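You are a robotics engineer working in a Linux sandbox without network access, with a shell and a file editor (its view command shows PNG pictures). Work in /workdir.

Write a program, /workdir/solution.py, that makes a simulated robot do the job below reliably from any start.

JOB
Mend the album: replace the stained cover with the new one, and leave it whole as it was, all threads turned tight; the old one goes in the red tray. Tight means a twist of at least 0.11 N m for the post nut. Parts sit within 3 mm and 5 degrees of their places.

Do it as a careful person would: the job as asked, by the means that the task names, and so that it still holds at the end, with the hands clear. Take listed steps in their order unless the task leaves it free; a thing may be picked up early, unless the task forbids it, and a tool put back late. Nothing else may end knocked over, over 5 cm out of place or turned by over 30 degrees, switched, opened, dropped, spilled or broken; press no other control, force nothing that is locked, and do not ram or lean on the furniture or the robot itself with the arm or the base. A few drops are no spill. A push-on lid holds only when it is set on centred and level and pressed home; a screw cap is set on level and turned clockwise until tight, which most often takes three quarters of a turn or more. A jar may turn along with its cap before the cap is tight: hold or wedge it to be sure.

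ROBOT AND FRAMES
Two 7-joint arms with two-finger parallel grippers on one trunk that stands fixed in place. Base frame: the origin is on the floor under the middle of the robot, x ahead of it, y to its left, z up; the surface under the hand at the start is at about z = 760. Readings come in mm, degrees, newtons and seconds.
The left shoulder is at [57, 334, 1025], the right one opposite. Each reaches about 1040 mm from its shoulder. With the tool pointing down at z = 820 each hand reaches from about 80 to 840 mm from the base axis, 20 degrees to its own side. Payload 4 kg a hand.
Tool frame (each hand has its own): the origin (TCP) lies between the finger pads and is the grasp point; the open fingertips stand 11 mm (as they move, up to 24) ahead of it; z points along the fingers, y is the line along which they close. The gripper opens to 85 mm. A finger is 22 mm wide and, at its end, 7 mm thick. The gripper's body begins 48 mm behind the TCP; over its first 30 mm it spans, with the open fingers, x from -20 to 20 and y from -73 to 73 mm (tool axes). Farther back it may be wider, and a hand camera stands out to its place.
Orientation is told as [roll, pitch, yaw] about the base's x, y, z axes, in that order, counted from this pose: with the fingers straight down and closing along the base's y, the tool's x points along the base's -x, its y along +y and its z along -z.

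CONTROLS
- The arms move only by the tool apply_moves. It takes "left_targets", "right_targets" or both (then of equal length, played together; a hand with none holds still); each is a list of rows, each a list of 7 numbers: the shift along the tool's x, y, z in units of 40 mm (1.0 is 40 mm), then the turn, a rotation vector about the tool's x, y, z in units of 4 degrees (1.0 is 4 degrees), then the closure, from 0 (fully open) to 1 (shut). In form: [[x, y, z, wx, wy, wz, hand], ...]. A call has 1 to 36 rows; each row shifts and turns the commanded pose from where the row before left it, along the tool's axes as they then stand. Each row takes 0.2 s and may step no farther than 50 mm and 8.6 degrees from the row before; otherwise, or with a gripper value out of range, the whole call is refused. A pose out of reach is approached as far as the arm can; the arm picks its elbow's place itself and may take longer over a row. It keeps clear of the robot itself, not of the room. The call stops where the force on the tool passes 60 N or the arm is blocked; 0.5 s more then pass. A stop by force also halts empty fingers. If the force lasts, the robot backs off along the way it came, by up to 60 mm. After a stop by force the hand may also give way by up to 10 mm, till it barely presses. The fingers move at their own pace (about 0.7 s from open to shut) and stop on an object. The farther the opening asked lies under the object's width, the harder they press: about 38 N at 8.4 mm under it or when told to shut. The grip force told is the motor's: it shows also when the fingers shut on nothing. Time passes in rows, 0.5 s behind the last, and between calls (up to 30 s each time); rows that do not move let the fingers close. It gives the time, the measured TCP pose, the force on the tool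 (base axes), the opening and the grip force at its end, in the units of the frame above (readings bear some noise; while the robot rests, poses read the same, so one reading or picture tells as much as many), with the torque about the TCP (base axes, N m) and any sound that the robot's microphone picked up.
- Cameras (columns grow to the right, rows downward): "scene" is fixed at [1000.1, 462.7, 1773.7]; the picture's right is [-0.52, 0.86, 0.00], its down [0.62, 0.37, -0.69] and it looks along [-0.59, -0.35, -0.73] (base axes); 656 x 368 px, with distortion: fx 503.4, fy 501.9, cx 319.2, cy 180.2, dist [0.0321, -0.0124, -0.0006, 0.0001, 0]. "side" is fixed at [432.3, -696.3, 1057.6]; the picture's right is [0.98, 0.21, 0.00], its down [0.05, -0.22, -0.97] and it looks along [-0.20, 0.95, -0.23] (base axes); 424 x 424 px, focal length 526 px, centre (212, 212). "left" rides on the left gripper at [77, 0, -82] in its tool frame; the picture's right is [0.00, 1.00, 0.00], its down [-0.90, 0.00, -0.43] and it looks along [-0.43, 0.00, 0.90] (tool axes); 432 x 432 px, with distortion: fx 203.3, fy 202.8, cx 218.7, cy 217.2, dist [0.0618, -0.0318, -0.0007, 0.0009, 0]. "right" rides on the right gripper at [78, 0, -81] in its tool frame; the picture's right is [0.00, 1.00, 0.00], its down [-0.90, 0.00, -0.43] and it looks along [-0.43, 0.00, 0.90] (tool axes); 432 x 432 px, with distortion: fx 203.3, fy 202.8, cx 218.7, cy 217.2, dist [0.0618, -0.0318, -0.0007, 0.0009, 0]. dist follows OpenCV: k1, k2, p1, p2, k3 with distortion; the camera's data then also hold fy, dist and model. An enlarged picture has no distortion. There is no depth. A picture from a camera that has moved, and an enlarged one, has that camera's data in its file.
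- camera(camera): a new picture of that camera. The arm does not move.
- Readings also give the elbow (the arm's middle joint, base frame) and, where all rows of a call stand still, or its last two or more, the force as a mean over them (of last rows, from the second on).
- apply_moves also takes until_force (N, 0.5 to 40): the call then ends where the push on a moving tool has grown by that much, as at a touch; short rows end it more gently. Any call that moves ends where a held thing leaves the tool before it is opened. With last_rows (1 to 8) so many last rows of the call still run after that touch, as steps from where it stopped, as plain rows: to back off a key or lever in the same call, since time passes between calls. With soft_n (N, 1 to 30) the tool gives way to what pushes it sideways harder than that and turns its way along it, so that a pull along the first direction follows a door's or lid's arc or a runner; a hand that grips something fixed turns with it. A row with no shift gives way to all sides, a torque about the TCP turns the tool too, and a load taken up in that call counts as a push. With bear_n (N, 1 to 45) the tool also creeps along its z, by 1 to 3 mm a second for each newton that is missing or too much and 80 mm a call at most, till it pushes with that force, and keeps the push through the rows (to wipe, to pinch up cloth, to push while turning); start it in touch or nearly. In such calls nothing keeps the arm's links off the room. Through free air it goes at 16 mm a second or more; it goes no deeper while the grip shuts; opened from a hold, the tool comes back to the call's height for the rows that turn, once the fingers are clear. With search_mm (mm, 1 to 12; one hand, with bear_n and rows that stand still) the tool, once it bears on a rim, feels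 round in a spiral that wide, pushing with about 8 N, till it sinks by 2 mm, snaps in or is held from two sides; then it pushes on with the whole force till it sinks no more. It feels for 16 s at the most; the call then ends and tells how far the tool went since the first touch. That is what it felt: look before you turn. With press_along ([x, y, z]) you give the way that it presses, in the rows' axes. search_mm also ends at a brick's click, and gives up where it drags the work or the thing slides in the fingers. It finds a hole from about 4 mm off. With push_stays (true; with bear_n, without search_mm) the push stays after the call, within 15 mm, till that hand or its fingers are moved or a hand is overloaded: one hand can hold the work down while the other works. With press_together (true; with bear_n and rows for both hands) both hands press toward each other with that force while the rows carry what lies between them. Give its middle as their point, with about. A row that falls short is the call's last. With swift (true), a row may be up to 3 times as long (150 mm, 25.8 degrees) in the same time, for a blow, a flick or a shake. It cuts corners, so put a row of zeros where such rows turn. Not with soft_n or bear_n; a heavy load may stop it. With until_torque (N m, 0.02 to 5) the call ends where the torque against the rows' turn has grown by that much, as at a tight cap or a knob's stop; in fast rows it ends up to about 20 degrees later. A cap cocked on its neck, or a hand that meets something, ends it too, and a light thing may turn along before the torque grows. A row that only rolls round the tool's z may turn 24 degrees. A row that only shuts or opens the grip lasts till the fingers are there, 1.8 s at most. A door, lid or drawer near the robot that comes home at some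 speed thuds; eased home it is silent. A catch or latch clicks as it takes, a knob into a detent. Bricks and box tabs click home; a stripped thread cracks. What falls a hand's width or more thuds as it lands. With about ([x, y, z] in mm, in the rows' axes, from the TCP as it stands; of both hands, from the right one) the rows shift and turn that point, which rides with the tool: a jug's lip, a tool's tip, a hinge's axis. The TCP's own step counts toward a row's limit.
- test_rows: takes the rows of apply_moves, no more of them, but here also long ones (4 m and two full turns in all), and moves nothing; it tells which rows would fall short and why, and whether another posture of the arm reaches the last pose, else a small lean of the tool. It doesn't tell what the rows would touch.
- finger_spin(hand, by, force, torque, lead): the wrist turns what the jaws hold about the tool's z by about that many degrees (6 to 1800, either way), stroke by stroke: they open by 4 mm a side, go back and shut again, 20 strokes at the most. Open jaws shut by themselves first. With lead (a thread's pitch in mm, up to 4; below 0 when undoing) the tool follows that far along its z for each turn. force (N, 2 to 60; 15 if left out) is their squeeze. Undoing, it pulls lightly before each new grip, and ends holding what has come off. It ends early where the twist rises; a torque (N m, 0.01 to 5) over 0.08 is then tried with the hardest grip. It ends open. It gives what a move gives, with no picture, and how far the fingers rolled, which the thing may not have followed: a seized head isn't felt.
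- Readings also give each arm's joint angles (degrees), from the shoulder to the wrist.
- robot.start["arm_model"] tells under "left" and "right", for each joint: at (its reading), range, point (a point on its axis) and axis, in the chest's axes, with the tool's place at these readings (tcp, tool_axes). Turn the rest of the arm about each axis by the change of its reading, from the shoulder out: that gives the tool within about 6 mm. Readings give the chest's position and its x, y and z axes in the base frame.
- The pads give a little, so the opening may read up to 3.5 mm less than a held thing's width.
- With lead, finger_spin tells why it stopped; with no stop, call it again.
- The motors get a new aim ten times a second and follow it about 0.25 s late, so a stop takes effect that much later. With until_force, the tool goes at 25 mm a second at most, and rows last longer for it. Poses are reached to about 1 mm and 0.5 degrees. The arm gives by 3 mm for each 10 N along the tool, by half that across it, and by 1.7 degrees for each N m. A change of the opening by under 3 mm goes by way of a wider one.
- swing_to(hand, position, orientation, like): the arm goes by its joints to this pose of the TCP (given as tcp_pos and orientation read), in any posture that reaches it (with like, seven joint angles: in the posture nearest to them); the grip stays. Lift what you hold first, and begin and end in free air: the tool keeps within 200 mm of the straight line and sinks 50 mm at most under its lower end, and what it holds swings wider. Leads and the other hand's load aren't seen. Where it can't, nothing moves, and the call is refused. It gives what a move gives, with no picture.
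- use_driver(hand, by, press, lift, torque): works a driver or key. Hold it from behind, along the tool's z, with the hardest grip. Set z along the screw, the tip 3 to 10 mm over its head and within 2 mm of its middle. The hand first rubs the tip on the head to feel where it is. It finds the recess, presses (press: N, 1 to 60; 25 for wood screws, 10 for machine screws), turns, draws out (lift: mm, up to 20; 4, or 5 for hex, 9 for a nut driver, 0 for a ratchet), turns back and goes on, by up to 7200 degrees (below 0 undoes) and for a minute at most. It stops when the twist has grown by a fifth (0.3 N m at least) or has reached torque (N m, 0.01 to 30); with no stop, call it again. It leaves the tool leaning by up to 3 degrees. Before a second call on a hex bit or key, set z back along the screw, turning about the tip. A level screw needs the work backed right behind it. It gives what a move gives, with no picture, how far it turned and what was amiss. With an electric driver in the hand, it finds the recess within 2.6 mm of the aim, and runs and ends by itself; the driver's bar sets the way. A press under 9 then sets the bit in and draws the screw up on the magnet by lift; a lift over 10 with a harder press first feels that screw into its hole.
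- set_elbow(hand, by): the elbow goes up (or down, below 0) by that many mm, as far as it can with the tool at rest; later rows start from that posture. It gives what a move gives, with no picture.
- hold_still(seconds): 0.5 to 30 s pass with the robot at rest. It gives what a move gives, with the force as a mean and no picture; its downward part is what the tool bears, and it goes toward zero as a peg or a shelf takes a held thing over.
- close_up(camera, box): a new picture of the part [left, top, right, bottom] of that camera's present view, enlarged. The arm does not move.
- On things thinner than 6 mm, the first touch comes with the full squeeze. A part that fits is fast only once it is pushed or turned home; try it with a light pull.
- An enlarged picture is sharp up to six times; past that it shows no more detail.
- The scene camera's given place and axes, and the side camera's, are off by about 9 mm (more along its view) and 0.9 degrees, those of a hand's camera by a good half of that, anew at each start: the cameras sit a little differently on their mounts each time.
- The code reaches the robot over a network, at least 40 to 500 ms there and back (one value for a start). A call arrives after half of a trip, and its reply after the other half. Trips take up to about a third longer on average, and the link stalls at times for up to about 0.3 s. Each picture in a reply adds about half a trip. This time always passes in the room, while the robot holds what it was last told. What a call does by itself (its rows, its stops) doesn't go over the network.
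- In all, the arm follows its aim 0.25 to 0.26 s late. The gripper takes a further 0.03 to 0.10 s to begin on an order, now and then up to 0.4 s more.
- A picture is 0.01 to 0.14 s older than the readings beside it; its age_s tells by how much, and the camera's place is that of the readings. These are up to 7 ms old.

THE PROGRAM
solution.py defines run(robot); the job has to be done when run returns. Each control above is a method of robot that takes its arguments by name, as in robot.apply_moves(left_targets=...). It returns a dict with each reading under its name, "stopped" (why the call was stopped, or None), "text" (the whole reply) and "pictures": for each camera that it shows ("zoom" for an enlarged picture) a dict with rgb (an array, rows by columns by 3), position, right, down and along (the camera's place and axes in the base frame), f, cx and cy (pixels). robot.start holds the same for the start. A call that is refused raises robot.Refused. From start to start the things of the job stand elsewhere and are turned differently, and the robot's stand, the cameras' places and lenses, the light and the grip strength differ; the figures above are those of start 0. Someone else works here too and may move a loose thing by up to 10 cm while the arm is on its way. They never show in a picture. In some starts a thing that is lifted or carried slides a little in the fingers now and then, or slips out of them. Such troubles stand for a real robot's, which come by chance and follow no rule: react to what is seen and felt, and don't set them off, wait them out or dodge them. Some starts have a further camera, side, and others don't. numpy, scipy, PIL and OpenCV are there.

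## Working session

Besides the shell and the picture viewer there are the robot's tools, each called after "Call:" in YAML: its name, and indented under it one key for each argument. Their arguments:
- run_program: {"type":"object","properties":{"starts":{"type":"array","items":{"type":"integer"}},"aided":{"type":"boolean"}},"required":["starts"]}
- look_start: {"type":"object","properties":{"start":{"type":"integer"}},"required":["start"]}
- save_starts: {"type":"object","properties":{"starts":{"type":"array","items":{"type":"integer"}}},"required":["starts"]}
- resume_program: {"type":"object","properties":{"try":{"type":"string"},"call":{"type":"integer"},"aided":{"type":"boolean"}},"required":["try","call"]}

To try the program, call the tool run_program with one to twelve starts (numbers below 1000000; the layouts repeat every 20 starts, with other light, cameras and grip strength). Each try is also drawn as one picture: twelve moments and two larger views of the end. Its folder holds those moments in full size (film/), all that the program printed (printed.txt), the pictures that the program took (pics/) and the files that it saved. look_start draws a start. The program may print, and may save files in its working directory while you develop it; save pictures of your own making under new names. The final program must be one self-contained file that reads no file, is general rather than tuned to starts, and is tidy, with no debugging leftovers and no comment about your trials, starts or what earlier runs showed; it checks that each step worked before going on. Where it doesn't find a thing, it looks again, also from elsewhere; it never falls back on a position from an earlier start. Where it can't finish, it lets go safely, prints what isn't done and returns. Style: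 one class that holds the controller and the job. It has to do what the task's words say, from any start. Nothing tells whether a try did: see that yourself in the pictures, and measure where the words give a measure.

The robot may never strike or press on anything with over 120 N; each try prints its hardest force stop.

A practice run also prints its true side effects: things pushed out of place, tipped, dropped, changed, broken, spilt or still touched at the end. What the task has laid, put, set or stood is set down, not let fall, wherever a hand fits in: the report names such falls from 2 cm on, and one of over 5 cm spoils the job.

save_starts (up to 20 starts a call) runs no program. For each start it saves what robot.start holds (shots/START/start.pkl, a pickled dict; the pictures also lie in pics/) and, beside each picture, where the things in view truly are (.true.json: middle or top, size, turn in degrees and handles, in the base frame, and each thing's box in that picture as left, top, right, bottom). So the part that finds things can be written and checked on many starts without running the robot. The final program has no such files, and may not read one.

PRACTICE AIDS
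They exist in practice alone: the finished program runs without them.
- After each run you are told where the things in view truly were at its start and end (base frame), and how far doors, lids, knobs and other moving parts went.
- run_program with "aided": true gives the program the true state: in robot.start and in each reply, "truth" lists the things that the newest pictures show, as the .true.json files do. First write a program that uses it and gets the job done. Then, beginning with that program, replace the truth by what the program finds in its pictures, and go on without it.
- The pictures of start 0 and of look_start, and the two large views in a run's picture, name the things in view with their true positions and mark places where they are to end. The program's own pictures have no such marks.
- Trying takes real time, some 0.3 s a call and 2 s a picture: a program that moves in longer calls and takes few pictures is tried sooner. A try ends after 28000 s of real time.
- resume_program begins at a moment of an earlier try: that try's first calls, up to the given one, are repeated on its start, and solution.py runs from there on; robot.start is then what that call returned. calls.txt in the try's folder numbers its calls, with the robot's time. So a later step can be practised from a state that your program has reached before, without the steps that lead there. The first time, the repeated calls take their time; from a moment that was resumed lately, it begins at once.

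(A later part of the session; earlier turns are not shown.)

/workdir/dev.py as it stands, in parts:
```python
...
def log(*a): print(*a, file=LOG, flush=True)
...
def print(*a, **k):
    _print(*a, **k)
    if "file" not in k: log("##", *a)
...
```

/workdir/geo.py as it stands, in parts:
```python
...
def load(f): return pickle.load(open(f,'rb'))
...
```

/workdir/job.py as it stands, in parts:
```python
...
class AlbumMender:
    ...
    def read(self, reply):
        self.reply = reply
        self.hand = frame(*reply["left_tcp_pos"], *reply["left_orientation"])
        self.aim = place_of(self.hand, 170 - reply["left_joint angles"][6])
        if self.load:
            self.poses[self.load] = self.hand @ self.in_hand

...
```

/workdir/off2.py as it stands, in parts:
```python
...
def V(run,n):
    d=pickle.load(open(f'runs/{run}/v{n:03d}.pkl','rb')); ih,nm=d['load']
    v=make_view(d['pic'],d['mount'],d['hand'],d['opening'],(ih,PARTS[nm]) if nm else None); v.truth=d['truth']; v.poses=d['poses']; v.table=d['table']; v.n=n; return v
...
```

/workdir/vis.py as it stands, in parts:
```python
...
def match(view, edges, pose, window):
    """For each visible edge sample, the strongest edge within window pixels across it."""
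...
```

```bash
cd /workdir && cat > tl.py <<'EOF'
import sys,re,pickle,numpy as np,os
run=sys.argv[1]; d=f'runs/{run}'
last={}; seen=set(); ctx=[]; 
lines=open(d+'/log.txt').read().splitlines()
buf=[]
for i,l in enumerate(lines):
    s=re.sub(' +',' ',l.strip())
    m=re.match(r"(\w+) \[(.*)\] t=([\d.]+)",s)
    if m and m[1] in 'take_off discard put_on screw_on check_album unscrew start_nut tighten pick set_down let_go examine'.split():
        buf.append(f"{m[1]}{'('+m[2].strip(chr(39))+')' if m[2] and l[0]!=' ' else ''}@{i+1}")
    if s.startswith('##'): buf.append(f"[{s[3:70]}]@{i+1}")
    m=re.match(r"fit v\[(.*?)\]",s)
    if m:
        n=int(m[1].split(',')[-1])
        if n in seen: continue
        seen.add(n)
        tr=pickle.load(open(f'{d}/v{n:03d}.pkl','rb'))['truth']
        for t in tr:
            if t['name'] in ('album','red tray','cover rest','cover board','blank board') and 'centre' in t and t['name']!='blank board':
                p=np.array([*t['centre'][:2],t.get('yaw',0)]); o=last.setdefault(t['name'],p)
                dy=(p[2]-o[2]+180)%360-180
                if np.linalg.norm((p-o)[:2])>8 or abs(dy)>8:
                    print(' '.join(buf)); buf=[]
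                    print(f"   -> v{n}@{i+1} {t['name']} by {(p-o)[:2]} {dy:.0f}deg"); last[t['name']]=p
print(' '.join(buf))
EOF
for s in 100 101 102; do echo == $s; python tl.py 018_start$s; done
```

```text
== 100
examine@21 examine@28 take_off(near nut)@41 unscrew@47 set_down@83 take_off(far nut)@88 unscrew@95 set_down@132 take_off(strip)@137 pick@143 set_down@150 discard(stained cover)@155 pick@158 set_down@171 put_on(new cover)@176 pick@178 [Trouble: the new cover slipped out of the fingers.]@186 let_go@187 put_on(new cover)@188 [The new cover is not where it was; looking for it.]@191 examine@192 pick@205 put_on(strip)@232 pick@235 screw_on(near nut)@263 pick@267 start_nut@275 start_nut@292
   -> v74@294 album by [69. 44.] 139deg
[The new cover is not where it was; looking for it.]@295 examine@296
   -> v76@299 album by [-19. -22.] -7deg
examine@310 [Trouble: the new cover is nowhere to be seen.]@316 let_go@317 set_down@318 screw_on(near nut)@321
   -> v84@323 album by [ 59. 328.] -103deg
[The new cover is not where it was; looking for it.]@324 examine@325 [Trouble: the new cover is nowhere to be seen.]@330 let_go@331 screw_on(near nut)@332 [The new cover is not where it was; looking for it.]@335 examine@336 [Trouble: the new cover is nowhere to be seen.]@341 let_go@342 screw_on(near nut)@343 [The new cover is not where it was; looking for it.]@346 examine@347 [Trouble: the new cover is nowhere to be seen.]@355 let_go@356 screw_on(near nut)@357 [The new cover is not where it was; looking for it.]@360 examine@361 [Trouble: the new cover is nowhere to be seen.]@368 let_go@369 screw_on(near nut)@370 [The new cover is not where it was; looking for it.]@373 examine@374 [Trouble: the new cover is nowhere to be seen.]@380 let_go@381 [Not done: tighten the near nut; tighten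 the far nut; check the tray]@382 [robot time 916.1 real 1582 views 123 calls 379]@383
== 101
examine@21 examine@27 take_off(near nut)@39 unscrew@46
   -> v18@57 album by [-95.  79.] -179deg
set_down@82
   -> v25@86 album by [-8. -1.] 3deg
[The near nut is not where it was; looking for it.]@87 examine@88 take_off(far nut)@95 [The stained cover is not where it was; looking for it.]@100 examine@101 unscrew@108
   -> v35@119 album by [-70. -95.] 177deg
set_down@144 take_off(strip)@149 [The stained cover is not where it was; looking for it.]@154 examine@155 pick@166 set_down@174 discard(stained cover)@179 pick@183 set_down@196 put_on(new cover)@201 pick@204 [Trouble: the new cover slipped out of the fingers.]@213 let_go@214 put_on(new cover)@215 [The new cover is not where it was; looking for it.]@218 examine@219 pick@231 put_on(strip)@259 pick@262 screw_on(near nut)@287 [The near nut is not where it was; looking for it.]@292 examine@293 pick@305 start_nut@313 tighten@336
   -> v82@338 album by [ 4. -7.] 2deg
screw_on(far nut)@366
   -> v89@368 album by [-7. -6.] -17deg
[The new cover is not where it was; looking for it.]@369 examine@370 pick@384 [Trouble: the far nut slipped out of the fingers.]@393 let_go@394 screw_on(far nut)@395 [The far nut is not where it was; looking for it.]@400 examine@401 pick@410 start_nut@417 tighten@437
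   -> v106@455 album by [ 87. -13.] 92deg

   -> v106@455 red tray by [ 38. -25.] -4deg

   -> v108@464 album by [43. 73.] 58deg
[Trouble: the far nut is no longer between the fingers.]@465 let_go@466 screw_on(far nut)@467 [The new cover is not where it was; looking for it.]@470 examine@471 examine@476 tighten@495 discard(stained cover)@502 [The stained cover is not where it was; looking for it.]@507 examine@508 pick@517 set_down@528 check_album@533 [The album is mended.]@540 [robot time 1299.2 real 2475 views 128 calls 481]@541
== 102
examine@22 examine@26 take_off(near nut)@38 unscrew@45
   -> v18@56 album by [-10. -23.] -25deg
set_down@82 take_off(far nut)@87 [The stained cover is not where it was; looking for it.]@93 examine@94 unscrew@104
   -> v33@115 album by [ 12. 110.] -133deg

   -> v33@115 cover rest by [37. 15.] 28deg

   -> v39@135 album by [-8.  1.] 1deg
set_down@140 take_off(strip)@145 [The stained cover is not where it was; looking for it.]@150 examine@151 pick@161 set_down@169 discard(stained cover)@174 pick@179 set_down@191 put_on(new cover)@197 [The new cover is not where it was; looking for it.]@200 examine@201 pick@212 put_on(strip)@242 pick@245 screw_on(near nut)@273 [The near nut is not where it was; looking for it.]@278 examine@279 examine@287 examine@295 pick@302 start_nut@310 tighten@330
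   -> v86@344 album by [ 7. -4.] 0deg
screw_on(far nut)@361
   -> v90@363 album by [ 4. -7.] 7deg
pick@366 start_nut@374 tighten@394 discard(stained cover)@425 check_album@429 [The album is mended.]@436 [robot time 1052.2 real 2052 views 107 calls 431]@437
```

```bash
cd /workdir && cat > lg <<'EOF'
#!/bin/bash
# lg run from to
sed -n "$2,$3p" runs/$1/log.txt | grep -v hand/picture | sed -E "s/ +/ /g; s/\[ /[/g; s/ moved \[[^]]*\]//; s/ tilt (0|None)//; s/'//g; s/ -?0\. -?0\. / /g; s/es on the row.*//; s/until_/u/g" | cut -c1-150
EOF
chmod +x lg; ./lg 018_start101 46 60; echo; ./lg 018_start101 108 121; echo;  ./lg 018_start102 45 58;echo;  ./lg 018_start102 104 117; echo; ./lg 018_start104 44 56
```

```text
 unscrew [near nut] t=102.5
 play t=108.4 5 {uforce: 4} [481.8 73.1 843.1 0.1 0.1 -19.9] F[-1.4, 0.3, 0.7] T-0.01 op 28.7 
 fit v[16] near nut q=0.94 [481.3 74.2 798.9 -20. ] err [-0.7 0.2 0.4] yaw -25.0
 settle 0.8 n=2 [0.23, -0.11, 0.0, -0.1, -0.1, -0.2]
 play t=113.9 6 {uforce: 2.5} [481.6 74.4 824.8 0.1 0.1 -19.8] F[-0.2, 0.5, 0.4] T0.0 op 28.7 
 fit v[17] near nut q=0.92 [481.6 74.2 798.9 -20. ] err [-0.4 0.2 0.4] yaw -25.0
 settle 0.6 n=0 [-0.02, -0.19, 0.1, -0.1, -0.1, 0.0]
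 play t=117.9 6 {bear_n: 9} [482.3 74.5 824.3 9.7] F[-2.2, 1.6, 9.0] T0.01 op 20.6 
 fit v[18] near nut q=0.92 [479. 75. 799.7 -20. ] err [-0. 0. 0.2] yaw -127.0
 settle 0.6 n=2 [-0.05, -0.35, -0.0, 0.0, 0.2, -0.1]
 fit v[19] near nut q=0.90 [478.2 75.6 800.5 -20. ] err [0.2 -0.4 -0. ] yaw -54.0

 unscrew [far nut] t=292.4
 play t=298.6 5 {uforce: 4} [389.8 64. 843.9 -0.2 -0.1 -19.8] F[0.7, 0.3, -0.2] T-0.02 op 28.3 
 fit v[33] near nut q=0.95 [389.5 64.3 798.9 -20. ] err [-0.5 0.3 0.4] yaw 151.0
 settle 0.8 n=1 [-0.07, 0.45, 0.0, 0.2, 0.1, -0.2]
 play t=302.7 6 {uforce: 2.5} [389.4 64.8 824.9 -0.2 -0. -19.8] F[0.2, -0.3, -0.1] T-0.01 op 28.3 
 fit v[34] near nut q=0.92 [390. 64. 798.9 -20. ] err [-0. 0. 0.4] yaw 151.0
 settle 0.6 n=2 [0.29, -0.37, -0.4, 0.2, 0.1, 0.0]
 play t=309.7 6 {bear_n: 9} [390.5 64. 823.6 0.1 -0.2 10.1] F[1.1, 1.2, 6.3] T-0.06 op 20.8 
 fit v[35] near nut q=0.95 [392. 64.9 799.7 -20. ] err [0. -0.1 0.2] yaw 57.0
 settle 0.6 n=8 [-0.1, -0.36, 0.1, 0.1, -0.1, -0.1]
 fit v[36] near nut q=0.99 [392.9 62.9 800.5 -20. ] err [-0.1 -0.1 -0. ] yaw 127.0

 unscrew [near nut] t=94.7
 play t=100.6 5 {uforce: 4} [327. 94.7 842.6 0. 0.1 -20. ] F[0.1, 0.2, -0.3] T0.02 op 29.4 
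 fit v[16] near nut q=0.85 [328.9 94.7 798.8 -20. ] err [-0.1 0.7 0.3] yaw -55.0
 settle 0.8 n=3 [0.62, 0.11, -0.6, 0.0, -0.0, 0.0]
 play t=106.5 6 {uforce: 2.5} [328.9 94.7 823.8 0. 0.1 -20. ] F[1.2, -0.1, -0.9] T0.02 op 29.4 
 fit v[17] near nut q=0.86 [328.6 94.7 798.8 -20. ] err [-0.4 0.7 0.3] yaw -55.0
 settle 0.6 n=1 [-0.33, 0.0, 0.8, 0.0, -0.0, 0.0]
 play t=111.0 6 {bear_n: 9} [328.9 94.8 824.1 -0.1 -0. 9.7] F[-0.6, 2.1, 10.6] T0.01 op 20.6 
 fit v[18] near nut q=0.85 [329.5 95.5 799.6 -20. ] err [-0.5 0.5 0.1] yaw 42.0
 settle 0.6 n=2 [-0.23, -0.32, 0.8, 0.2, 0.2, -0.1]

 unscrew [far nut] t=260.8
 play t=266.6 5 {uforce: 4} [403.7 113.4 843.2 0. -0.1 -20. ] F[-1.0, -0.2, 0.4] T-0.02 op 29.3 
 fit v[31] near nut q=0.90 [404.2 113.3 798.8 -20. ] err [0.2 0.3 0.3] yaw -34.0
 settle 0.8 n=1 [-0.5, 0.15, -0.3, 0.0, -0.2, 0.0]
 play t=270.3 6 {uforce: 2.5} [404.9 113.6 824.7 0. 0.3 -20. ] F[0.1, -0.9, 0.2] T-0.02 op 29.3 
 fit v[32] near nut q=0.94 [404.1 113.2 798.8 -20. ] err [0.1 0.2 0.3] yaw -34.0
 settle 0.6 n=1 [-0.13, 0.49, 0.1, 0.0, -0.2, 0.0]
 play t=274.8 6 {bear_n: 9} [404.1 113. 824.7 0. -0.1 10.2] F[-1.7, 2.6, 8.7] T0.0 op 22.1 
 fit v[33] near nut q=0.91 [403.1 112. 799.6 -20. ] err [0.1 1. 0.1] yaw 175.0
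 settle 0.6 n=2 [0.2, 0.39, 0.1, 0.2, 0.1, 0.0]
 fit v[34] near nut q=0.90 [403.4 111.9 800.4 -20. ] err [0.4 -0.1 -0.1] yaw -114.0

 settle 0.8 n=1 [0.61, -0.13, 0.0, 0.0, -0.1, 0.0]
 play t=110.2 6 {uforce: 2.5} [327. 150.1 824.6 0. 0.1 -20.1] F[0.4, 0.2, 0.3] T-0.01 op 28.5 
 fit v[17] near nut q=0.90 [327.2 150.3 798.8 -20. ] err [-0.8 0.3 0.3] yaw -26.0
 settle 0.6 n=0 [0.18, 0.21, 0.2, 0.0, -0.1, 0.0]
 play t=113.5 6 {bear_n: 9} [327.4 149.8 824.5 0. -0.4 9.8] F[1.7, 0.7, 7.8] T-0.03 op 21.3 
 fit v[18] near nut q=0.91 [326.1 150. 799.6 -20. ] err [0.1 -0. 0.1] yaw 54.0
 settle 0.6 n=4 [-0.14, -0.41, 0.6, -0.1, -0.2, 0.1]
 fit v[19] near nut q=0.82 [327.1 149.4 800.4 -20. ] err [0.1 0.4 -0.1] yaw 126.0
 settle 0.6 n=2 [0.23, -0.11, 0.3, 0.0, -0.0, -0.3]
 fit v[20] near nut q=0.92 [326.7 149.7 801.2 -20. ] err [-0.3 0.7 -0.3] yaw -162.0
 settle 0.6 n=2 [-0.05, -0.04, 0.2, -0.2, 0.0, -0.2]
 fit v[21] near nut q=0.94 [325.3 149.8 802. -20. ] err [-0.7 0.8 -0.5] yaw -91.0
```

```bash
cd /workdir && python - <<'EOF'
from off2 import *
for r,ns in (('018_start101',(17,18,19,34,35,103,104,105,106,107,108)),('018_start102',(17,18,32,33)),('018_start104',(17,18,19))):
    print(r,[(n,round(V(r,n).hand[2,3],1)) for n in ns])
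EOF
ls runs/018_start101 | grep -v pkl; sed -n 60,72p runs/018_start101/calls.txt | cut -c1-260; ./lg 018_start101 437 466
```

```text
018_start101 [(17, np.float64(824.7)), (18, np.float64(820.0)), (19, np.float64(826.2)), (34, np.float64(825.6)), (35, np.float64(819.5)), (103, np.float64(824.0)), (104, np.float64(824.5)), (105, np.float64(823.0)), (106, np.float64(820.6)), (107, np.float64(821.0)), (108, np.float64(817.4))]
018_start102 [(17, np.float64(823.9)), (18, np.float64(822.4)), (32, np.float64(824.5)), (33, np.float64(822.7))]
018_start104 [(17, np.float64(824.4)), (18, np.float64(822.0)), (19, np.float64(825.4))]
calls.txt
film
film.png
log.txt
pics
printed.txt
solution.py
60 131.2 s apply_moves
61 132.5 s apply_moves
62 133.9 s apply_moves
63 138.7 s apply_moves
64 139.8 s apply_moves
65 144.3 s apply_moves
66 144.6 s close_up
67 146.5 s apply_moves
68 147.9 s apply_moves
69 152.5 s apply_moves
70 153.7 s apply_moves
71 158.3 s apply_moves
72 158.6 s close_up
 tighten [far nut] t=1030.3
 fit v[102] near nut q=0.97 [401.8 41.5 804. -91.8] err [-0.2 0.5 -0.5] yaw -36.8
 settle 0.6 n=2 [-0.08, -0.47, -0.02, 0.2, 0.0, -0.2]
 play t=1043.4 13 {bear_n: 9, utorque: 0.22} [401.9 41.6 828.5 -0.4 0.4 -20.3] F[-3.0, 0.7, 8.4] T0.05 op 22.0 
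 fit v[103] near nut q=0.97 [402.4 41.6 803.2 -91.8] err [0.4 0.6 -0.3] yaw -108.8
 settle 0.6 n=2 [0.08, -0.06, -0.72, -0.4, 0.0, 0.1]
 play t=1062.8 13 {bear_n: 9, utorque: 0.22} [402.4 41.3 828.4 -0.2 -0.1 -20.1] F[-1.5, 1.0, 8.1] T0.0 op 22.1 
 fit v[104] near nut q=0.97 [402.7 41. 802.4 -91.8] err [-0.3 0. -0.1] yaw 178.2
 settle 0.6 n=1 [0.55, 0.31, -0.52, -0.2, 0.1, 0.2]
 play t=1081.2 12 {bear_n: 9, utorque: 0.22} [402.9 40.7 826.8 0.1 -0.1 -20.1] F[-1.4, 2.6, 7.9] T0.04 op 22.1 
 fit v[105] near nut q=0.98 [402.8 40.9 801.6 -91.8] err [-0.2 -0.1 0.1] yaw 103.2
 settle 0.6 n=1 [0.29, -0.33, 0.08, 0.2, -0.1, 0.3]
 play t=1099.4 13 {bear_n: 9, utorque: 0.22} [402.5 41.1 824.5 -0.2 0.1 -20.3] F[-3.5, 0.8, 8.1] T-0.01 op 20.7 
 fit v[106] near nut q=0.97 [401.7 38.8 800.8 -91.8] err [-0.3 -0.2 0.3] yaw -73.8
 settle 0.6 n=2 [-0.49, 0.3, 0.18, 0.1, -0.1, 0.2]
 play t=1119.1 13 {bear_n: 9, utorque: 0.22} [402.7 38.8 825.1 -0.1 -0.2 -20. ] F[0.3, 1.6, 6.7] T0.05 op 21.9 
 fit v[107] near nut q=0.95 [399.1 37.5 800. -91.8] err [0.1 0.5 -0.5] yaw -148.8
 settle 0.6 n=1 [0.43, 0.06, 0.58, -0.1, -0.1, 0.3]
 play t=1139.4 36 {bear_n: 9, utorque: 0.22} [399.3 37. 823.1 -15. ] F[-0.6, 0.3, -0.5] T-0.03 op 20.7 asked; the commanded pose is now the measured o
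 play t=1140.5 2 {bear_n: 9} [399.4 37. 823. -0. -0.1 -18.6] F[-2.2, 1.7, 10.5] T0.1 op 20.7 
 fit v[108] near nut q=0.09 [392.3 39.8 799.2 -91.8] err [-30.7 -18.2 -0.3] yaw 68.2
## Trouble: the far nut is no longer between the fingers.
let_go [] t=1147.2
```

```bash
cd /workdir && ./lg 018_start100 176 210; echo ...; ./lg 018_start100 263 322
```

```text
put_on [new cover] t=480.3
 fit v[50] new cover q=0.92 [368.6 317.1 771.6 -8.6] err [0.2 0.5 0.1] yaw 0.4
 pick [new cover] t=485.2
 best_grasp [new cover] t=485.2
 clearance 4.0 [368.6 317.1 800.1 -8.6]
 play t=491.0 9 {uforce: 4} [368.8 316.9 820.3 -0.1 -0. -8.6] F[-0.1, 0.1, -0.4] T-0.02 op 32.0 
 fit v[51] new cover q=0.90 [368.7 317.1 772. -8.8] err [0.1 0.6 0.5] yaw 0.2
 settle 0.8 n=1 [0.29, -0.31, 0.36, 0.1, 0.0, -0.17]
 play t=494.9 6 {uforce: 2.5} [368.1 317.9 800.2 -0.1 -0. -8.6] F[-0.2, 0.6, 0.4] T0.03 op 32.0 
## Trouble: the new cover slipped out of the fingers.
let_go [] t=501.4
put_on [new cover] t=504.1
 fit v[52] new cover q=0.33 [493.8 79.4 819.3 0.2 -0.1 -18.2] err [12.4 6.6 37.6] yaw -0.2
## The new cover is not where it was; looking for it.
 examine [new cover] t=505.8
 fit v[53, 54] new cover q=0.98 [481.9 72.8 782.3 0.2 -0. -18.2] err [0.5 -0.1 0.6] yaw -0.2
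 fit v[53, 54] new cover q=0.38 [446.8 -31.1 773.1 -4.5 -9. 162.2] err [-6.9 -23.1 -5.2] yaw -179.8
 fit v[53, 54] new cover q=0.98 [481.9 72.8 782.3 0.2 -0. -18.2] err [0.5 -0.1 0.6] yaw -0.2
 fit v[53, 54] new cover q=0.63 [447.4 -32.3 782.1 0.5 0.2 161.8] err [-7.2 -23.4 0.3] yaw 179.8
 fit v[53, 54] new cover q=0.98 [481.9 72.8 782.3 0.2 -0. -18.2] err [0.5 -0.1 0.6] yaw -0.2
 fit v[53, 54] new cover q=0.63 [447.4 -32.3 782.1 0.5 0.2 161.8] err [-7.2 -23.4 0.3] yaw 179.8
 fit v[53, 54] new cover q=0.98 [481.9 72.8 782.3 0.2 -0. -18.2] err [0.5 -0.1 0.6] yaw -0.2
 fit v[53, 54] new cover q=0.63 [447.4 -32.3 782.1 0.5 0.2 161.8] err [-7.2 -23.4 0.3] yaw 179.8
 fit v[53, 54] new cover q=0.98 [481.9 72.8 782.1 -18.2] err [0.5 -0. 0.6] yaw -0.2
 examine -> True
 pick [new cover] t=511.7
 best_grasp [new cover] t=511.7
 clearance 4.0 [496.2 68.1 810.6 -18.2]
 play t=527.2 8 {uforce: 4} [497. 70.3 826.7 0.3 -0. -18.4] F[-0.8, -0.1, -0.6] T-0.02 op 33.1 
 fit v[55] new cover q=0.88 [481.6 73. 782.3 -18.2] err [0.1 0.2 0.8] yaw -0.2
...
screw_on [near nut] t=600.5
 fit v[68] new cover q=0.80 [447.7 127.9 781.4 -17.6] err [0.7 -0.1 -0.1] yaw 0.4
 fit v[69] near nut q=1.00 [468.4 181.3 759.9 0.1 -0.1 59.8] err [0.4 0.2 0.4] yaw 161.8
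 pick [near nut] t=605.8
 best_grasp [near nut] t=605.8
 clearance 4.0 [468.4 181.2 785.9 0.1 -0.1 59.8]
 play t=614.2 13 {uforce: 4} [467.2 182.3 804.5 -0.2 -0.1 59.8] F[-0.3, -0.1, 0.3] T0.0 op 29.4 
 fit v[70] near nut q=0.94 [468.3 181. 759.9 0.1 -0.1 59.8] err [0.3 -0. 0.4] yaw 161.8
 settle 0.8 n=3 [0.01, -0.47, -0.3, -0.2, 0.0, 0.0]
 play t=620.4 6 {uforce: 2.5} [469.1 182.3 785.6 0.3 -0.1 59.8] F[0.3, -0.2, 0.0] T0.01 op 29.0 
 start_nut [near nut] t=624.1
 fit v[71] new cover q=0.81 [447.5 127.8 781.4 -17.6] err [0.5 -0.2 -0.1] yaw 0.4
 sight_posts [] t=636.6
 fit v[72] posts q=0.94 [407.2 140.6 759.8 -92. ] 
 sight_posts -> [407.2 140.6 759.8 -92. ]
 lower_on_posts [] t=636.6
 sight_load [] t=638.7
 fit v[73] near nut q=0.78 [410.1 143.3 816.2 -0.1 -0.1 -92. ] err [0.1 2.3 1.7] yaw 162.0
 settle 0.3 n=10 [0.09, 0.71, 0.04, 0.09, 0.22, -0.02]
 play t=652.9 5 {uforce: 2.5} [406.7 137.7 835. -0.1 -0. 268. ] F[0.4, 0.1, -1.0] T0.0 op 20.8 
 play t=654.5 5 {bear_n: 3.5} [406.1 137.4 832.4 -0.1 0. 268.1] F[-0.38, 0.94, 1.87] T0.01 op 20.8 
 play t=658.0 14 {bear_n: 3.5} [406.5 137.8 832.5 -0.1 -0.1 268. ] F[-0.11, -0.25, 2.88] T0.05 op 20.8 
 play t=661.4 14 {bear_n: 3.5} [407.4 137.4 832.3 -0.1 -0. 268. ] F[-0.1, -0.03, 2.7] T-0.04 op 20.8 
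 lower_on_posts -> False
 start_nut -> False
 start_nut [near nut] t=661.4
 fit v[74] new cover q=0.14 [444.7 124.1 781.7 -19. ] err [-68.3 -46.5 -8.8] yaw -135.0 tilt 5
## The new cover is not where it was; looking for it.
 examine [new cover] t=670.3
 fit v[75, 76] new cover q=0.22 [437.5 106.9 758.6 17.1 -1.3 109. ] err [-2.2 14. -111.8] yaw 0.0 tilt 5
 fit v[75, 76] new cover q=0.33 [484.5 207.4 767.6 -0.6 6.9 22. ] err [21.2 60.9 -89.5] yaw -87.0 tilt 5
 fit v[75, 76] new cover q=0.31 [443.1 72.9 772.4 14.1 -3.6 110.4] err [3.3 -18.7 -95.7] yaw 1.4 tilt 5
 fit v[75, 76] new cover q=0.14 [458.3 190.1 773. -5.9 1.1 46. ] err [8.8 53.9 -80.1] yaw -63.0 tilt 5
 fit v[75, 76] new cover q=0.30 [431. 80.3 796.4 10.6 6.5 106.2] err [-7.3 -14.8 -69. ] yaw -2.8 tilt 5
 fit v[75, 76] new cover q=0.16 [452.3 182.2 782.9 -6. 3.5 48.3] err [4.2 47.6 -70.1] yaw -60.7 tilt 5
 fit v[75, 76] new cover q=0.30 [431.2 79.9 796.5 10.6 6.7 106.2] err [-7.2 -15.3 -69. ] yaw -2.8 tilt 5
 fit v[75, 76] new cover q=0.16 [454.9 170.4 798.5 -2.2 5.1 44.7] err [5.4 33.4 -57.4] yaw -64.3 tilt 5
 examine -> False
 play t=686.3 8 {} [449.7 49.5 1080.9 -0.1 -0. 0.2] F[-0.23, 0.15, -2.89] T0.01 op 21.4 
 examine [new cover] t=686.3
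 examine -> False
## Trouble: the new cover is nowhere to be seen.
let_go [] t=713.8
 set_down [] t=713.8
 settle 1.5 n=1 [-0.37, 0.54, -0.46, 0.19, -0.18, -0.12]
 play t=723.1 17 {uforce: 2.5} [470.5 182. 792. -0.2 0.3 60.1] F[0.5, -0.9, 0.2] T0.01 op 20.9 
screw_on [near nut] t=727.0
```

```bash
cd /workdir && for s in 103 105 107; do echo == $s; python tl.py 018_start$s | cut -c1-700; done
```

```text
== 103
examine@20 examine@26 take_off(near nut)@38 unscrew@46 set_down@83 take_off(far nut)@88 unscrew@95 set_down@131 take_off(strip)@136 pick@144 set_down@152 discard(stained cover)@156 pick@161 set_down@174 put_on(new cover)@179 pick@182 put_on(strip)@209 pick@212 screw_on(near nut)@237 pick@242 start_nut@249 tighten@269
   -> v75@288 album by [23. 61.] 77deg
[Trouble: stopped in row 3 (left hand): the held thing left the tool]@290 let_go@291 screw_on(near nut)@292 [The new cover is not where it was; looking for it.]@294 examine@295 tighten@314
   -> v82@320 album by [-114.  -34.] 179deg
[Trouble: stopped in row 3 (left hand): the held thing left the tool]@336 let_go@337 screw_on(near nut)@338
   -> v86@339 cover rest by [-41.  47.] -12deg
[The new cover is not where it was; looking for it.]@340 examine@341 tighten@360 screw_on(far nut)@367
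   -> v92@368 album by [5. 8.] -6deg
pick@371 start_nut@378 tighten@397
   -> v104@423 album by [ -34. -127.] 130deg

   -> v104@423 red tray by [ 53. -19.] -14deg
[Trouble: the far nut is no longer between the fingers.]@424 let_go@425 screw_on(far nut)@426 [The new cover is not where it was; looking for it.]@429 examine@430 examine@434 tighten@452
   -> v114@458 album by [ -6. -21.] 2deg
[Trouble: the far nut is no longer between the fingers.]@459 let_go@460 screw_on(far nut)@461 tighten@470
   -> v119@477 album by [-9.  8.] -12deg

   -> v120@483 album by [-4.  5.] -9deg
discard(stained cover)@493
   -> v122@495 album by [-6. 18.] -19deg
[The tray is not where it was; looking for it.]@496 examine@497 [The stained cover is not where it was; looking for it.]@505 examine@506 check_album@518 [The new cover is not where it was; looking for it.]@520 examine@521 [The album is mended.]@537 [robot time 1348.1 real 2713 views 132 calls 506]@538
== 105
examine@22 examine@28 take_off(near nut)@41 unscrew@48 set_down@84 take_off(far nut)@89 unscrew@97 [Trouble: the far nut slipped out of the fingers.]@132 let_go@133 take_off(far nut)@134 [The far nut is not where it was; looking for it.]@141 examine@142 unscrew@155 set_down@165
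   -> v45@169 album by [32. 63.] -75deg

   -> v45@169 cover board by [15. 65.] -3deg

   -> v45@169 red tray by [  6. -23.] -6deg
[The far nut is not where it was; looking for it.]@170 examine@171 examine@182 take_off(strip)@191 [The stained cover is not where it was; looking for it.]@197 examine@198 pick@212 set_down@220 discard(stained cover)@224 pick@229 set_down@242 put_on(new cover)@248 pick@251 put_on(strip)@279 pick@281 screw_on(near nut)@310 [The near nut is not where it was; looking for it.]@315 examine@316 examine@329 examine@337 examine@345 examine@353 examine@360 examine@368 [Trouble: the near nut is nowhere to be seen.]@380 let_go@381 screw_on(near nut)@382 [The near nut is not where it was; looking for it.]@387 examine@388 examine@401 examine@409 examine@416 examine@424 examine@432 examine@441 examine@449
== 107
examine@21 examine@28 take_off(near nut)@41 unscrew@49 set_down@84 take_off(far nut)@89 unscrew@97 set_down@134 take_off(strip)@139 pick@146 set_down@154 discard(stained cover)@159 pick@163 [The tray is not where it was; looking for it.]@172 examine@173 set_down@182 put_on(new cover)@188 pick@191 put_on(strip)@217 pick@220 screw_on(near nut)@245 pick@250 [Trouble: the near nut slipped out of the fingers.]@259 let_go@260 screw_on(near nut)@261 [The near nut is not where it was; looking for it.]@266 examine@267 pick@280 [Trouble: the near nut is no longer under the hand.]@286 let_go@287 screw_on(near nut)@288 pick@293 start_nut@301 start_nut@320 [Trouble: the near nut does not take the thread.
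   -> v98@428 album by [5. 7.] 4deg
[Trouble: the near nut does not take the thread.]@444 let_go@445 set_down@446 screw_on(near nut)@449 pick@454 start_nut@462 [Trouble: the near nut slipped out of the fingers.]@464 let_go@465 [Not done: tighten the near nut; tighten the far nut; check the tray]@466 [robot time 1051.8 real 1656 views 103 calls 386]@467
```

```bash
cd /workdir && ./lg 018_start105 128 190 | grep -v settle; echo; ./lg 018_start105 310 336
```

```text
 is_threaded [] t=392.9
 play t=395.1 8 {} [471.7 27.1 834.6 0.2 0.2 267.8] F[0.06, 0.05, -0.23] T-0.02 op 20.8 
 is_threaded -> False
## Trouble: the far nut slipped out of the fingers.
let_go [] t=396.4
take_off [far nut] t=398.9
 free_spot [far nut] t=398.9
 free_spot -> [516.5 92. 759.9 -15. ]
 fit v[39] stained cover q=0.94 [436.3 49.3 781.7 -33.1] err [-0.1 -0.7 0.2] yaw -0.1
 fit v[40] near nut q=0.62 [469.9 27.4 818.7 0.2 0.2 -92.2] err [-2.1 0.3 14.2] yaw 159.8
## The far nut is not where it was; looking for it.
 examine [far nut] t=413.7
 fit v[41, 42] near nut q=1.00 [471.7 95.7 760. -0.2 0.5 0. ] err [-0.2 -0.2 0.5] yaw 101.0
 fit v[41, 42] near nut q=0.38 [462. 29.1 746.2 1.2 19.7 0.4] err [-7.8 2. -58.7] yaw -107.6
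 fit v[41, 42] near nut q=1.00 [471.7 95.7 760. -0.3 0.5 0. ] err [-0.2 -0.2 0.5] yaw 101.0
 fit v[41, 42] near nut q=0.33 [467.7 29.3 774.3 11.4 -6.4 -1.3] err [-5.1 1. -30.3] yaw -109.3
 fit v[41, 42] near nut q=0.36 [468.7 86.2 778.7 -13.6 -3.4 0.9] err [-3.7 -8.3 19. ] yaw 101.9
 fit v[41, 42] near nut q=0.84 [470.8 25.6 805. -2.7 3.5 0. ] err [-0.8 -1.1 0.5] yaw -108.0
 fit v[41, 42] near nut q=0.35 [465.3 86.7 779.7 -10.3 6.7 -1.9] err [-5.9 -8.1 20.1] yaw 99.1
 fit v[41, 42] near nut q=0.84 [470.8 25.6 805. -2.7 3.5 0. ] err [-0.8 -1.1 0.5] yaw -108.0
 fit v[41, 42] near nut q=0.83 [471.5 26.2 805. 0. ] err [-0.5 -0.8 0.5] yaw -108.0
 examine -> True
 unscrew [far nut] t=419.0
 play t=429.1 4 {uforce: 4} [472.2 26.2 849.1 -0.2 -0.2 -20.3] F[0.0, -0.3, -0.8] T0.02 op 29.0 
 fit v[43] near nut q=0.93 [471.3 26.5 805. -20. ] err [-0.7 -0.5 0.5] yaw -128.0
 play t=433.1 6 {uforce: 2.5} [471.2 25.7 831.7 -0.2 -0.2 -19.8] F[-0.5, -0.1, -0.8] T0.02 op 29.0 
 fit v[44] near nut q=0.91 [471.3 26.5 805. -20. ] err [-0.7 -0.5 0.5] yaw -128.0
 is_threaded [] t=449.1
 play t=451.4 8 {} [470.9 26.9 834.8 0.2 -0. 267.7] F[-0.21, -0.06, -0.72] T0.0 op 20.7 
 is_threaded -> False
 set_down [] t=452.7
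 play t=463.5 17 {uforce: 2.5} [517.3 94.1 823.1 0.1 -0. -15. ] F[-0.8, -0.3, 1.0] T0.04 op 20.7 
 fit v[45] near nut q=0.29 [514.3 97.1 797.1 0.1 -0. -15. ] err [1.3 5.1 33.6] yaw -171.0 tilt 90
## The far nut is not where it was; looking for it.
 examine [far nut] t=467.6
 fit v[46, 47] near nut q=0.32 [514. 90. 760.7 -3.8 5.7 0. ] err [1.6 -1.5 -2.8] yaw -156.0 tilt 90
 fit v[46, 47] near nut q=0.27 [496.7 115.6 762. 6.7 11.5 0.3] err [-15. 22.9 -1.7] yaw -155.7 tilt 90
 fit v[46, 47] near nut q=0.31 [517.8 89.4 760.6 -2.2 -0.9 0.3] err [4.7 -2.4 -2.9] yaw -155.7 tilt 90
 fit v[46, 47] near nut q=0.34 [500.5 104.4 784.5 -1. -0.8 -0.1] err [-12.6 12.5 20.9] yaw -156.1 tilt 90
 fit v[46, 47] near nut q=0.26 [511. 90.4 777.3 9.8 14. 0.7] err [-0.5 -2.6 13.5] yaw -155.3 tilt 90
 fit v[46, 47] near nut q=0.26 [510.9 90.6 777.1 10.7 14.4 0.9] err [-0.5 -2.6 13.3] yaw -155.1 tilt 90
 examine -> False
 examine [far nut] t=480.9
 fit v[49, 50] near nut q=0.93 [360.7 38.2 760.7 -0.5 0.7 -0. ] err [-0.2 -0.8 1.2] yaw 178.0
 fit v[49, 50] near nut q=0.93 [360.7 38.2 760.7 -0.5 0.7 0. ] err [-0.3 -0.8 1.2] yaw 178.0
 fit v[49, 50] near nut q=0.93 [360.7 38.2 760.7 -0.5 0.6 0.2] err [-0.2 -0.8 1.2] yaw 178.2
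 fit v[49, 50] near nut q=0.43 [359. 34. 779.5 -32.5 -0.5 1.2] err [-2.2 -1.5 19. ] yaw 179.2
 fit v[49, 50] near nut q=0.94 [360.8 38.3 760.7 -0. ] err [-0.2 -0.7 1.2] yaw 178.0
 examine -> True

screw_on [near nut] t=699.0
 fit v[78] new cover q=0.88 [485.5 64.1 781.6 -109.5] err [-1. -0.5 0.1] yaw -0.5
 fit v[79] near nut q=0.29 [476.5 96.7 760.2 0.3 -0. 60.2] err [-36.5 4.7 -3.3] yaw -95.8 tilt 90
## The near nut is not where it was; looking for it.
 examine [near nut] t=704.3
 fit v[80, 81] near nut q=0.35 [471.2 8.4 767. -15. 12.2 -0.9] err [-40.5 -82. 3.2] yaw -156.9 tilt 90
 fit v[80, 81] near nut q=0.24 [374.6 52.5 768.8 6. 6.5 0. ] err [14.3 12.9 9.3] yaw 178.0
 fit v[80, 81] near nut q=0.30 [377.4 52.5 777.3 -7.3 11.6 -0.2] err [17.7 14.4 17.7] yaw 177.8
 fit v[80, 81] near nut q=0.31 [467.2 13.5 771. -7.6 0.4 0.6] err [-45.8 -77.7 7.5] yaw -155.4 tilt 90
 fit v[80, 81] near nut q=0.26 [378.2 54.9 777.5 1.1 8.9 0.1] err [18.2 15.7 18. ] yaw 178.1
 fit v[80, 81] near nut q=0.35 [471.3 27.5 786.6 11.1 -3. 0.1] err [-42. -65.7 23. ] yaw -155.9 tilt 90
 fit v[80, 81] near nut q=0.30 [382.9 56.9 785.4 12.5 -20.2 -1. ] err [19.7 16.6 25.4] yaw 177.0
 fit v[80, 81] near nut q=0.24 [505.7 111.3 796.9 -2.2 -17.5 1.3] err [-9.2 19.5 33.1] yaw -154.7 tilt 90
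 examine -> False
 examine [near nut] t=723.2
 fit v[83, 84] near nut q=0.96 [360.8 38.1 760.2 -0.8 0.4 0. ] err [-0.1 -0.8 0.7] yaw 178.0
 fit v[83, 84] near nut q=0.96 [360.8 38.1 760.2 -0.8 0.4 0. ] err [-0.1 -0.8 0.7] yaw 178.0
 fit v[83, 84] near nut q=0.97 [360.8 38.1 760.2 -0.8 0.3 0.5] err [-0.1 -0.8 0.7] yaw 178.5
 fit v[83, 84] near nut q=0.39 [361.6 32. 781.4 -16.8 -14.6 2.9] err [-1.1 -5.2 21.4] yaw -179.1
 examine -> False
```

```bash
cd /workdir && ./lg 018_start107 168 181; echo; ./lg 018_start107 256 340 | grep -v "sight_\|best_"
```

```text
 settle 0.8 n=1 [-0.39, 0.69, 0.24, 0.0, -0.1, -0.15]
 play t=488.4 6 {uforce: 2.5} [428.8 159.3 810.8 0. 0.1 -6.3] F[0.9, -0.8, -0.5] T0.03 op 32.9 
 fit v[47] tray q=0.00 [426.4 -71.3 759.8 0. ] err [-0.6 -1.3 -0.2] yaw 0.0
## The tray is not where it was; looking for it.
 examine [tray] t=494.9
 fit v[48, 49] tray q=0.96 [426.3 -70.8 759.8 0. ] err [-0.7 -0.8 -0.2] yaw 0.0
 fit v[48, 49] tray q=0.96 [426.3 -70.8 759.8 0. ] err [-0.7 -0.8 -0.2] yaw 0.0
 examine -> True
 sight_load [] t=499.9
 fit v[50] stained cover q=0.93 [457.1 -95.5 879.5 0.6 0.5 -0.1] err [0. 0.4 0.5] yaw -0.1

 settle 0.8 n=2 [0.22, 0.69, -0.2, 0.0, 0.0, -0.1]
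 play t=636.1 6 {uforce: 2.5} [487.5 211.9 785.6 0.2 -0. 105.3] F[0.0, 0.1, 0.1] T0.0 op 28.8 
 play t=640.6 10 {} [488. 213.1 843.1 0.2 -0. 105.3] F[-1.0, 0.5, -0.6] T0.01 op 0.2 e tool; the commanded pose is now the measured one 
## Trouble: the near nut slipped out of the fingers.
let_go [] t=640.6
screw_on [near nut] t=643.6
 fit v[69] new cover q=0.86 [429.6 158.8 782. -5.9] err [0.1 0.1 0.5] yaw 0.1
 fit v[70] near nut q=0.44 [483.8 211.9 817.5 0.2 -0. 105.3] err [28.9 6.9 58. ] yaw 53.3 tilt 180
## The near nut is not where it was; looking for it.
 examine [near nut] t=650.7
 fit v[71, 72] near nut q=0.88 [455.2 205.9 757. 1.1 1.8 -0.9] err [0.4 0.8 -2.5] yaw -52.9 tilt 180
 fit v[71, 72] near nut q=0.95 [543.8 185.1 759. 0.4 0.4 -0. ] err [0.9 0. -0.5] yaw 96.0
 fit v[71, 72] near nut q=0.87 [455.5 205.8 757. 0.6 0.7 0. ] err [0.6 0.7 -2.5] yaw -52.0 tilt 180
 fit v[71, 72] near nut q=0.95 [543.8 185.1 759. 0.5 0.3 0. ] err [0.9 0. -0.5] yaw 96.0
 fit v[71, 72] near nut q=0.38 [454.9 200.1 770.9 -18.9 2.8 2.5] err [0.1 -2.7 11.1] yaw -49.5 tilt 180
 fit v[71, 72] near nut q=0.32 [535.3 193.4 777.9 10.1 4.1 -0.2] err [-7.3 7.2 18.3] yaw 95.8
 fit v[71, 72] near nut q=0.31 [449.9 207.5 779.3 16.6 24.7 0.5] err [-2.5 0.7 19. ] yaw -51.5 tilt 180
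 fit v[71, 72] near nut q=0.29 [530. 183.7 783.3 -3.3 14.1 -0.1] err [-11.4 -0.9 23.6] yaw 95.9
 fit v[71, 72] near nut q=0.88 [455.6 205.7 757. -0.9] err [0.6 0.7 -2.5] yaw -52.9 tilt 180
 examine -> True
 pick [near nut] t=657.4
 clearance 4.0 [455.6 205.7 785.8 44.1]
 play t=670.3 13 {uforce: 4} [455.8 204.7 802.7 0. -0.1 44.5] F[0.6, 0.4, -0.1] T0.0 op 28.8 
 fit v[73] near nut q=0.65 [454.2 204.3 759.8 44.1] err [-0.8 -0.7 0.3] yaw -7.9 tilt 180
## Trouble: the near nut is no longer under the hand.
let_go [] t=670.3
screw_on [near nut] t=673.3
 fit v[74] new cover q=0.88 [429.6 158.9 781.8 -5.9] err [0.2 0.2 0.3] yaw 0.1
 fit v[75] near nut q=0.71 [455.8 205.5 759.8 44.1] err [0.8 0.5 0.3] yaw -7.9 tilt 180
 pick [near nut] t=678.9
 clearance 4.0 [455.8 205.5 785.8 44.1]
 play t=686.7 13 {uforce: 4} [455.3 207.1 804.1 -0.1 0. 44.1] F[-0.5, 0.5, 0.3] T-0.04 op 28.8 
 fit v[76] near nut q=0.66 [454.2 204.5 759.8 44.1] err [-0.8 -0.5 0.3] yaw -7.9 tilt 180
 settle 0.8 n=2 [-0.25, -0.08, -0.4, 0.1, -0.0, 0.03]
 play t=692.2 6 {uforce: 2.5} [455.6 204.8 785.6 -0.1 0. 44.1] F[-0.1, -0.7, 0.8] T0.02 op 28.8 
 start_nut [near nut] t=696.4
 fit v[77] new cover q=0.84 [429.6 158.8 782. -5.9] err [0.1 0.1 0.5] yaw 0.1
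 fit v[78] posts q=0.94 [387.4 163.9 759.8 -92. ] 
 lower_on_posts [] t=709.1
 fit v[79] near nut q=0.62 [388.1 165.4 818.5 -0. -0.1 -92.1] err [0.1 2.4 -0. ] yaw -8.1 tilt 180
 fit v[79] near nut q=0.82 [388.4 163.2 815.4 -0.6 0.2 -93.3] err [0.5 0.2 -3.1] yaw -9.3 tilt 180
 settle 0.3 n=4 [0.0, 0.22, -0.26, -0.04, -0.23, 0.02]
 play t=720.4 5 {uforce: 2.5} [386.8 164.2 828.7 0.7 0.1 269.2] F[0.4, 0.6, -0.6] T-0.03 op 21.4 
 play t=722.2 5 {bear_n: 3.5} [386.9 164.3 824.7 0.7 0.1 269.2] F[-0.22, -0.14, 0.62] T0.02 op 21.4 
 play t=725.8 14 {bear_n: 3.5} [386.7 164. 824.7 0.7 0.1 269.2] F[-0.27, -0.26, 3.38] T0.01 op 21.4 
 play t=729.5 14 {bear_n: 3.5} [386.9 164.6 824.7 0.7 0.1 269.3] F[-0.15, 0.67, 3.11] T-0.01 op 21.4 
 lower_on_posts -> False
 start_nut -> False
 start_nut [near nut] t=729.5
 fit v[80] new cover q=0.86 [429.5 159.4 782.2 -6.2] err [0.9 -0.3 0.7] yaw -0.2
 fit v[81] posts q=0.94 [387. 164.8 759.8 -92. ] 
 lower_on_posts [] t=747.6
 fit v[82] near nut q=0.82 [387.3 165.4 818.4 -0.2 -0.2 -91.7] err [0.4 0.4 -3.1] yaw -9.7 tilt 180
 settle 0.3 n=4 [-0.1, 0.04, -0.08, -0.1, -0.06, -0.25]
 play t=758.5 5 {uforce: 2.5} [386.1 164.4 829.6 0.7 0.1 269.5] F[-0.4, -0.5, 0.1] T-0.02 op 21.4 
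 play t=760.4 5 {bear_n: 3.5} [386.2 163.9 824.7 0.7 0.1 269.5] F[-0.22, 0.17, 0.56] T0.02 op 21.4 
 play t=764.0 14 {bear_n: 3.5} [386.6 164. 824.7 0.7 0.1 269.4] F[-0.16, 0.42, 3.04] T0.01 op 21.4 
 play t=767.6 14 {bear_n: 3.5} [385.6 164.9 824.6 0.4 0.2 269.4] F[-0.28, 0.16, 2.92] T0.0 op 21.4 
 lower_on_posts -> False
 start_nut -> False
## Trouble: the near nut does not take the thread.
let_go [] t=767.6
 set_down [] t=767.6
```

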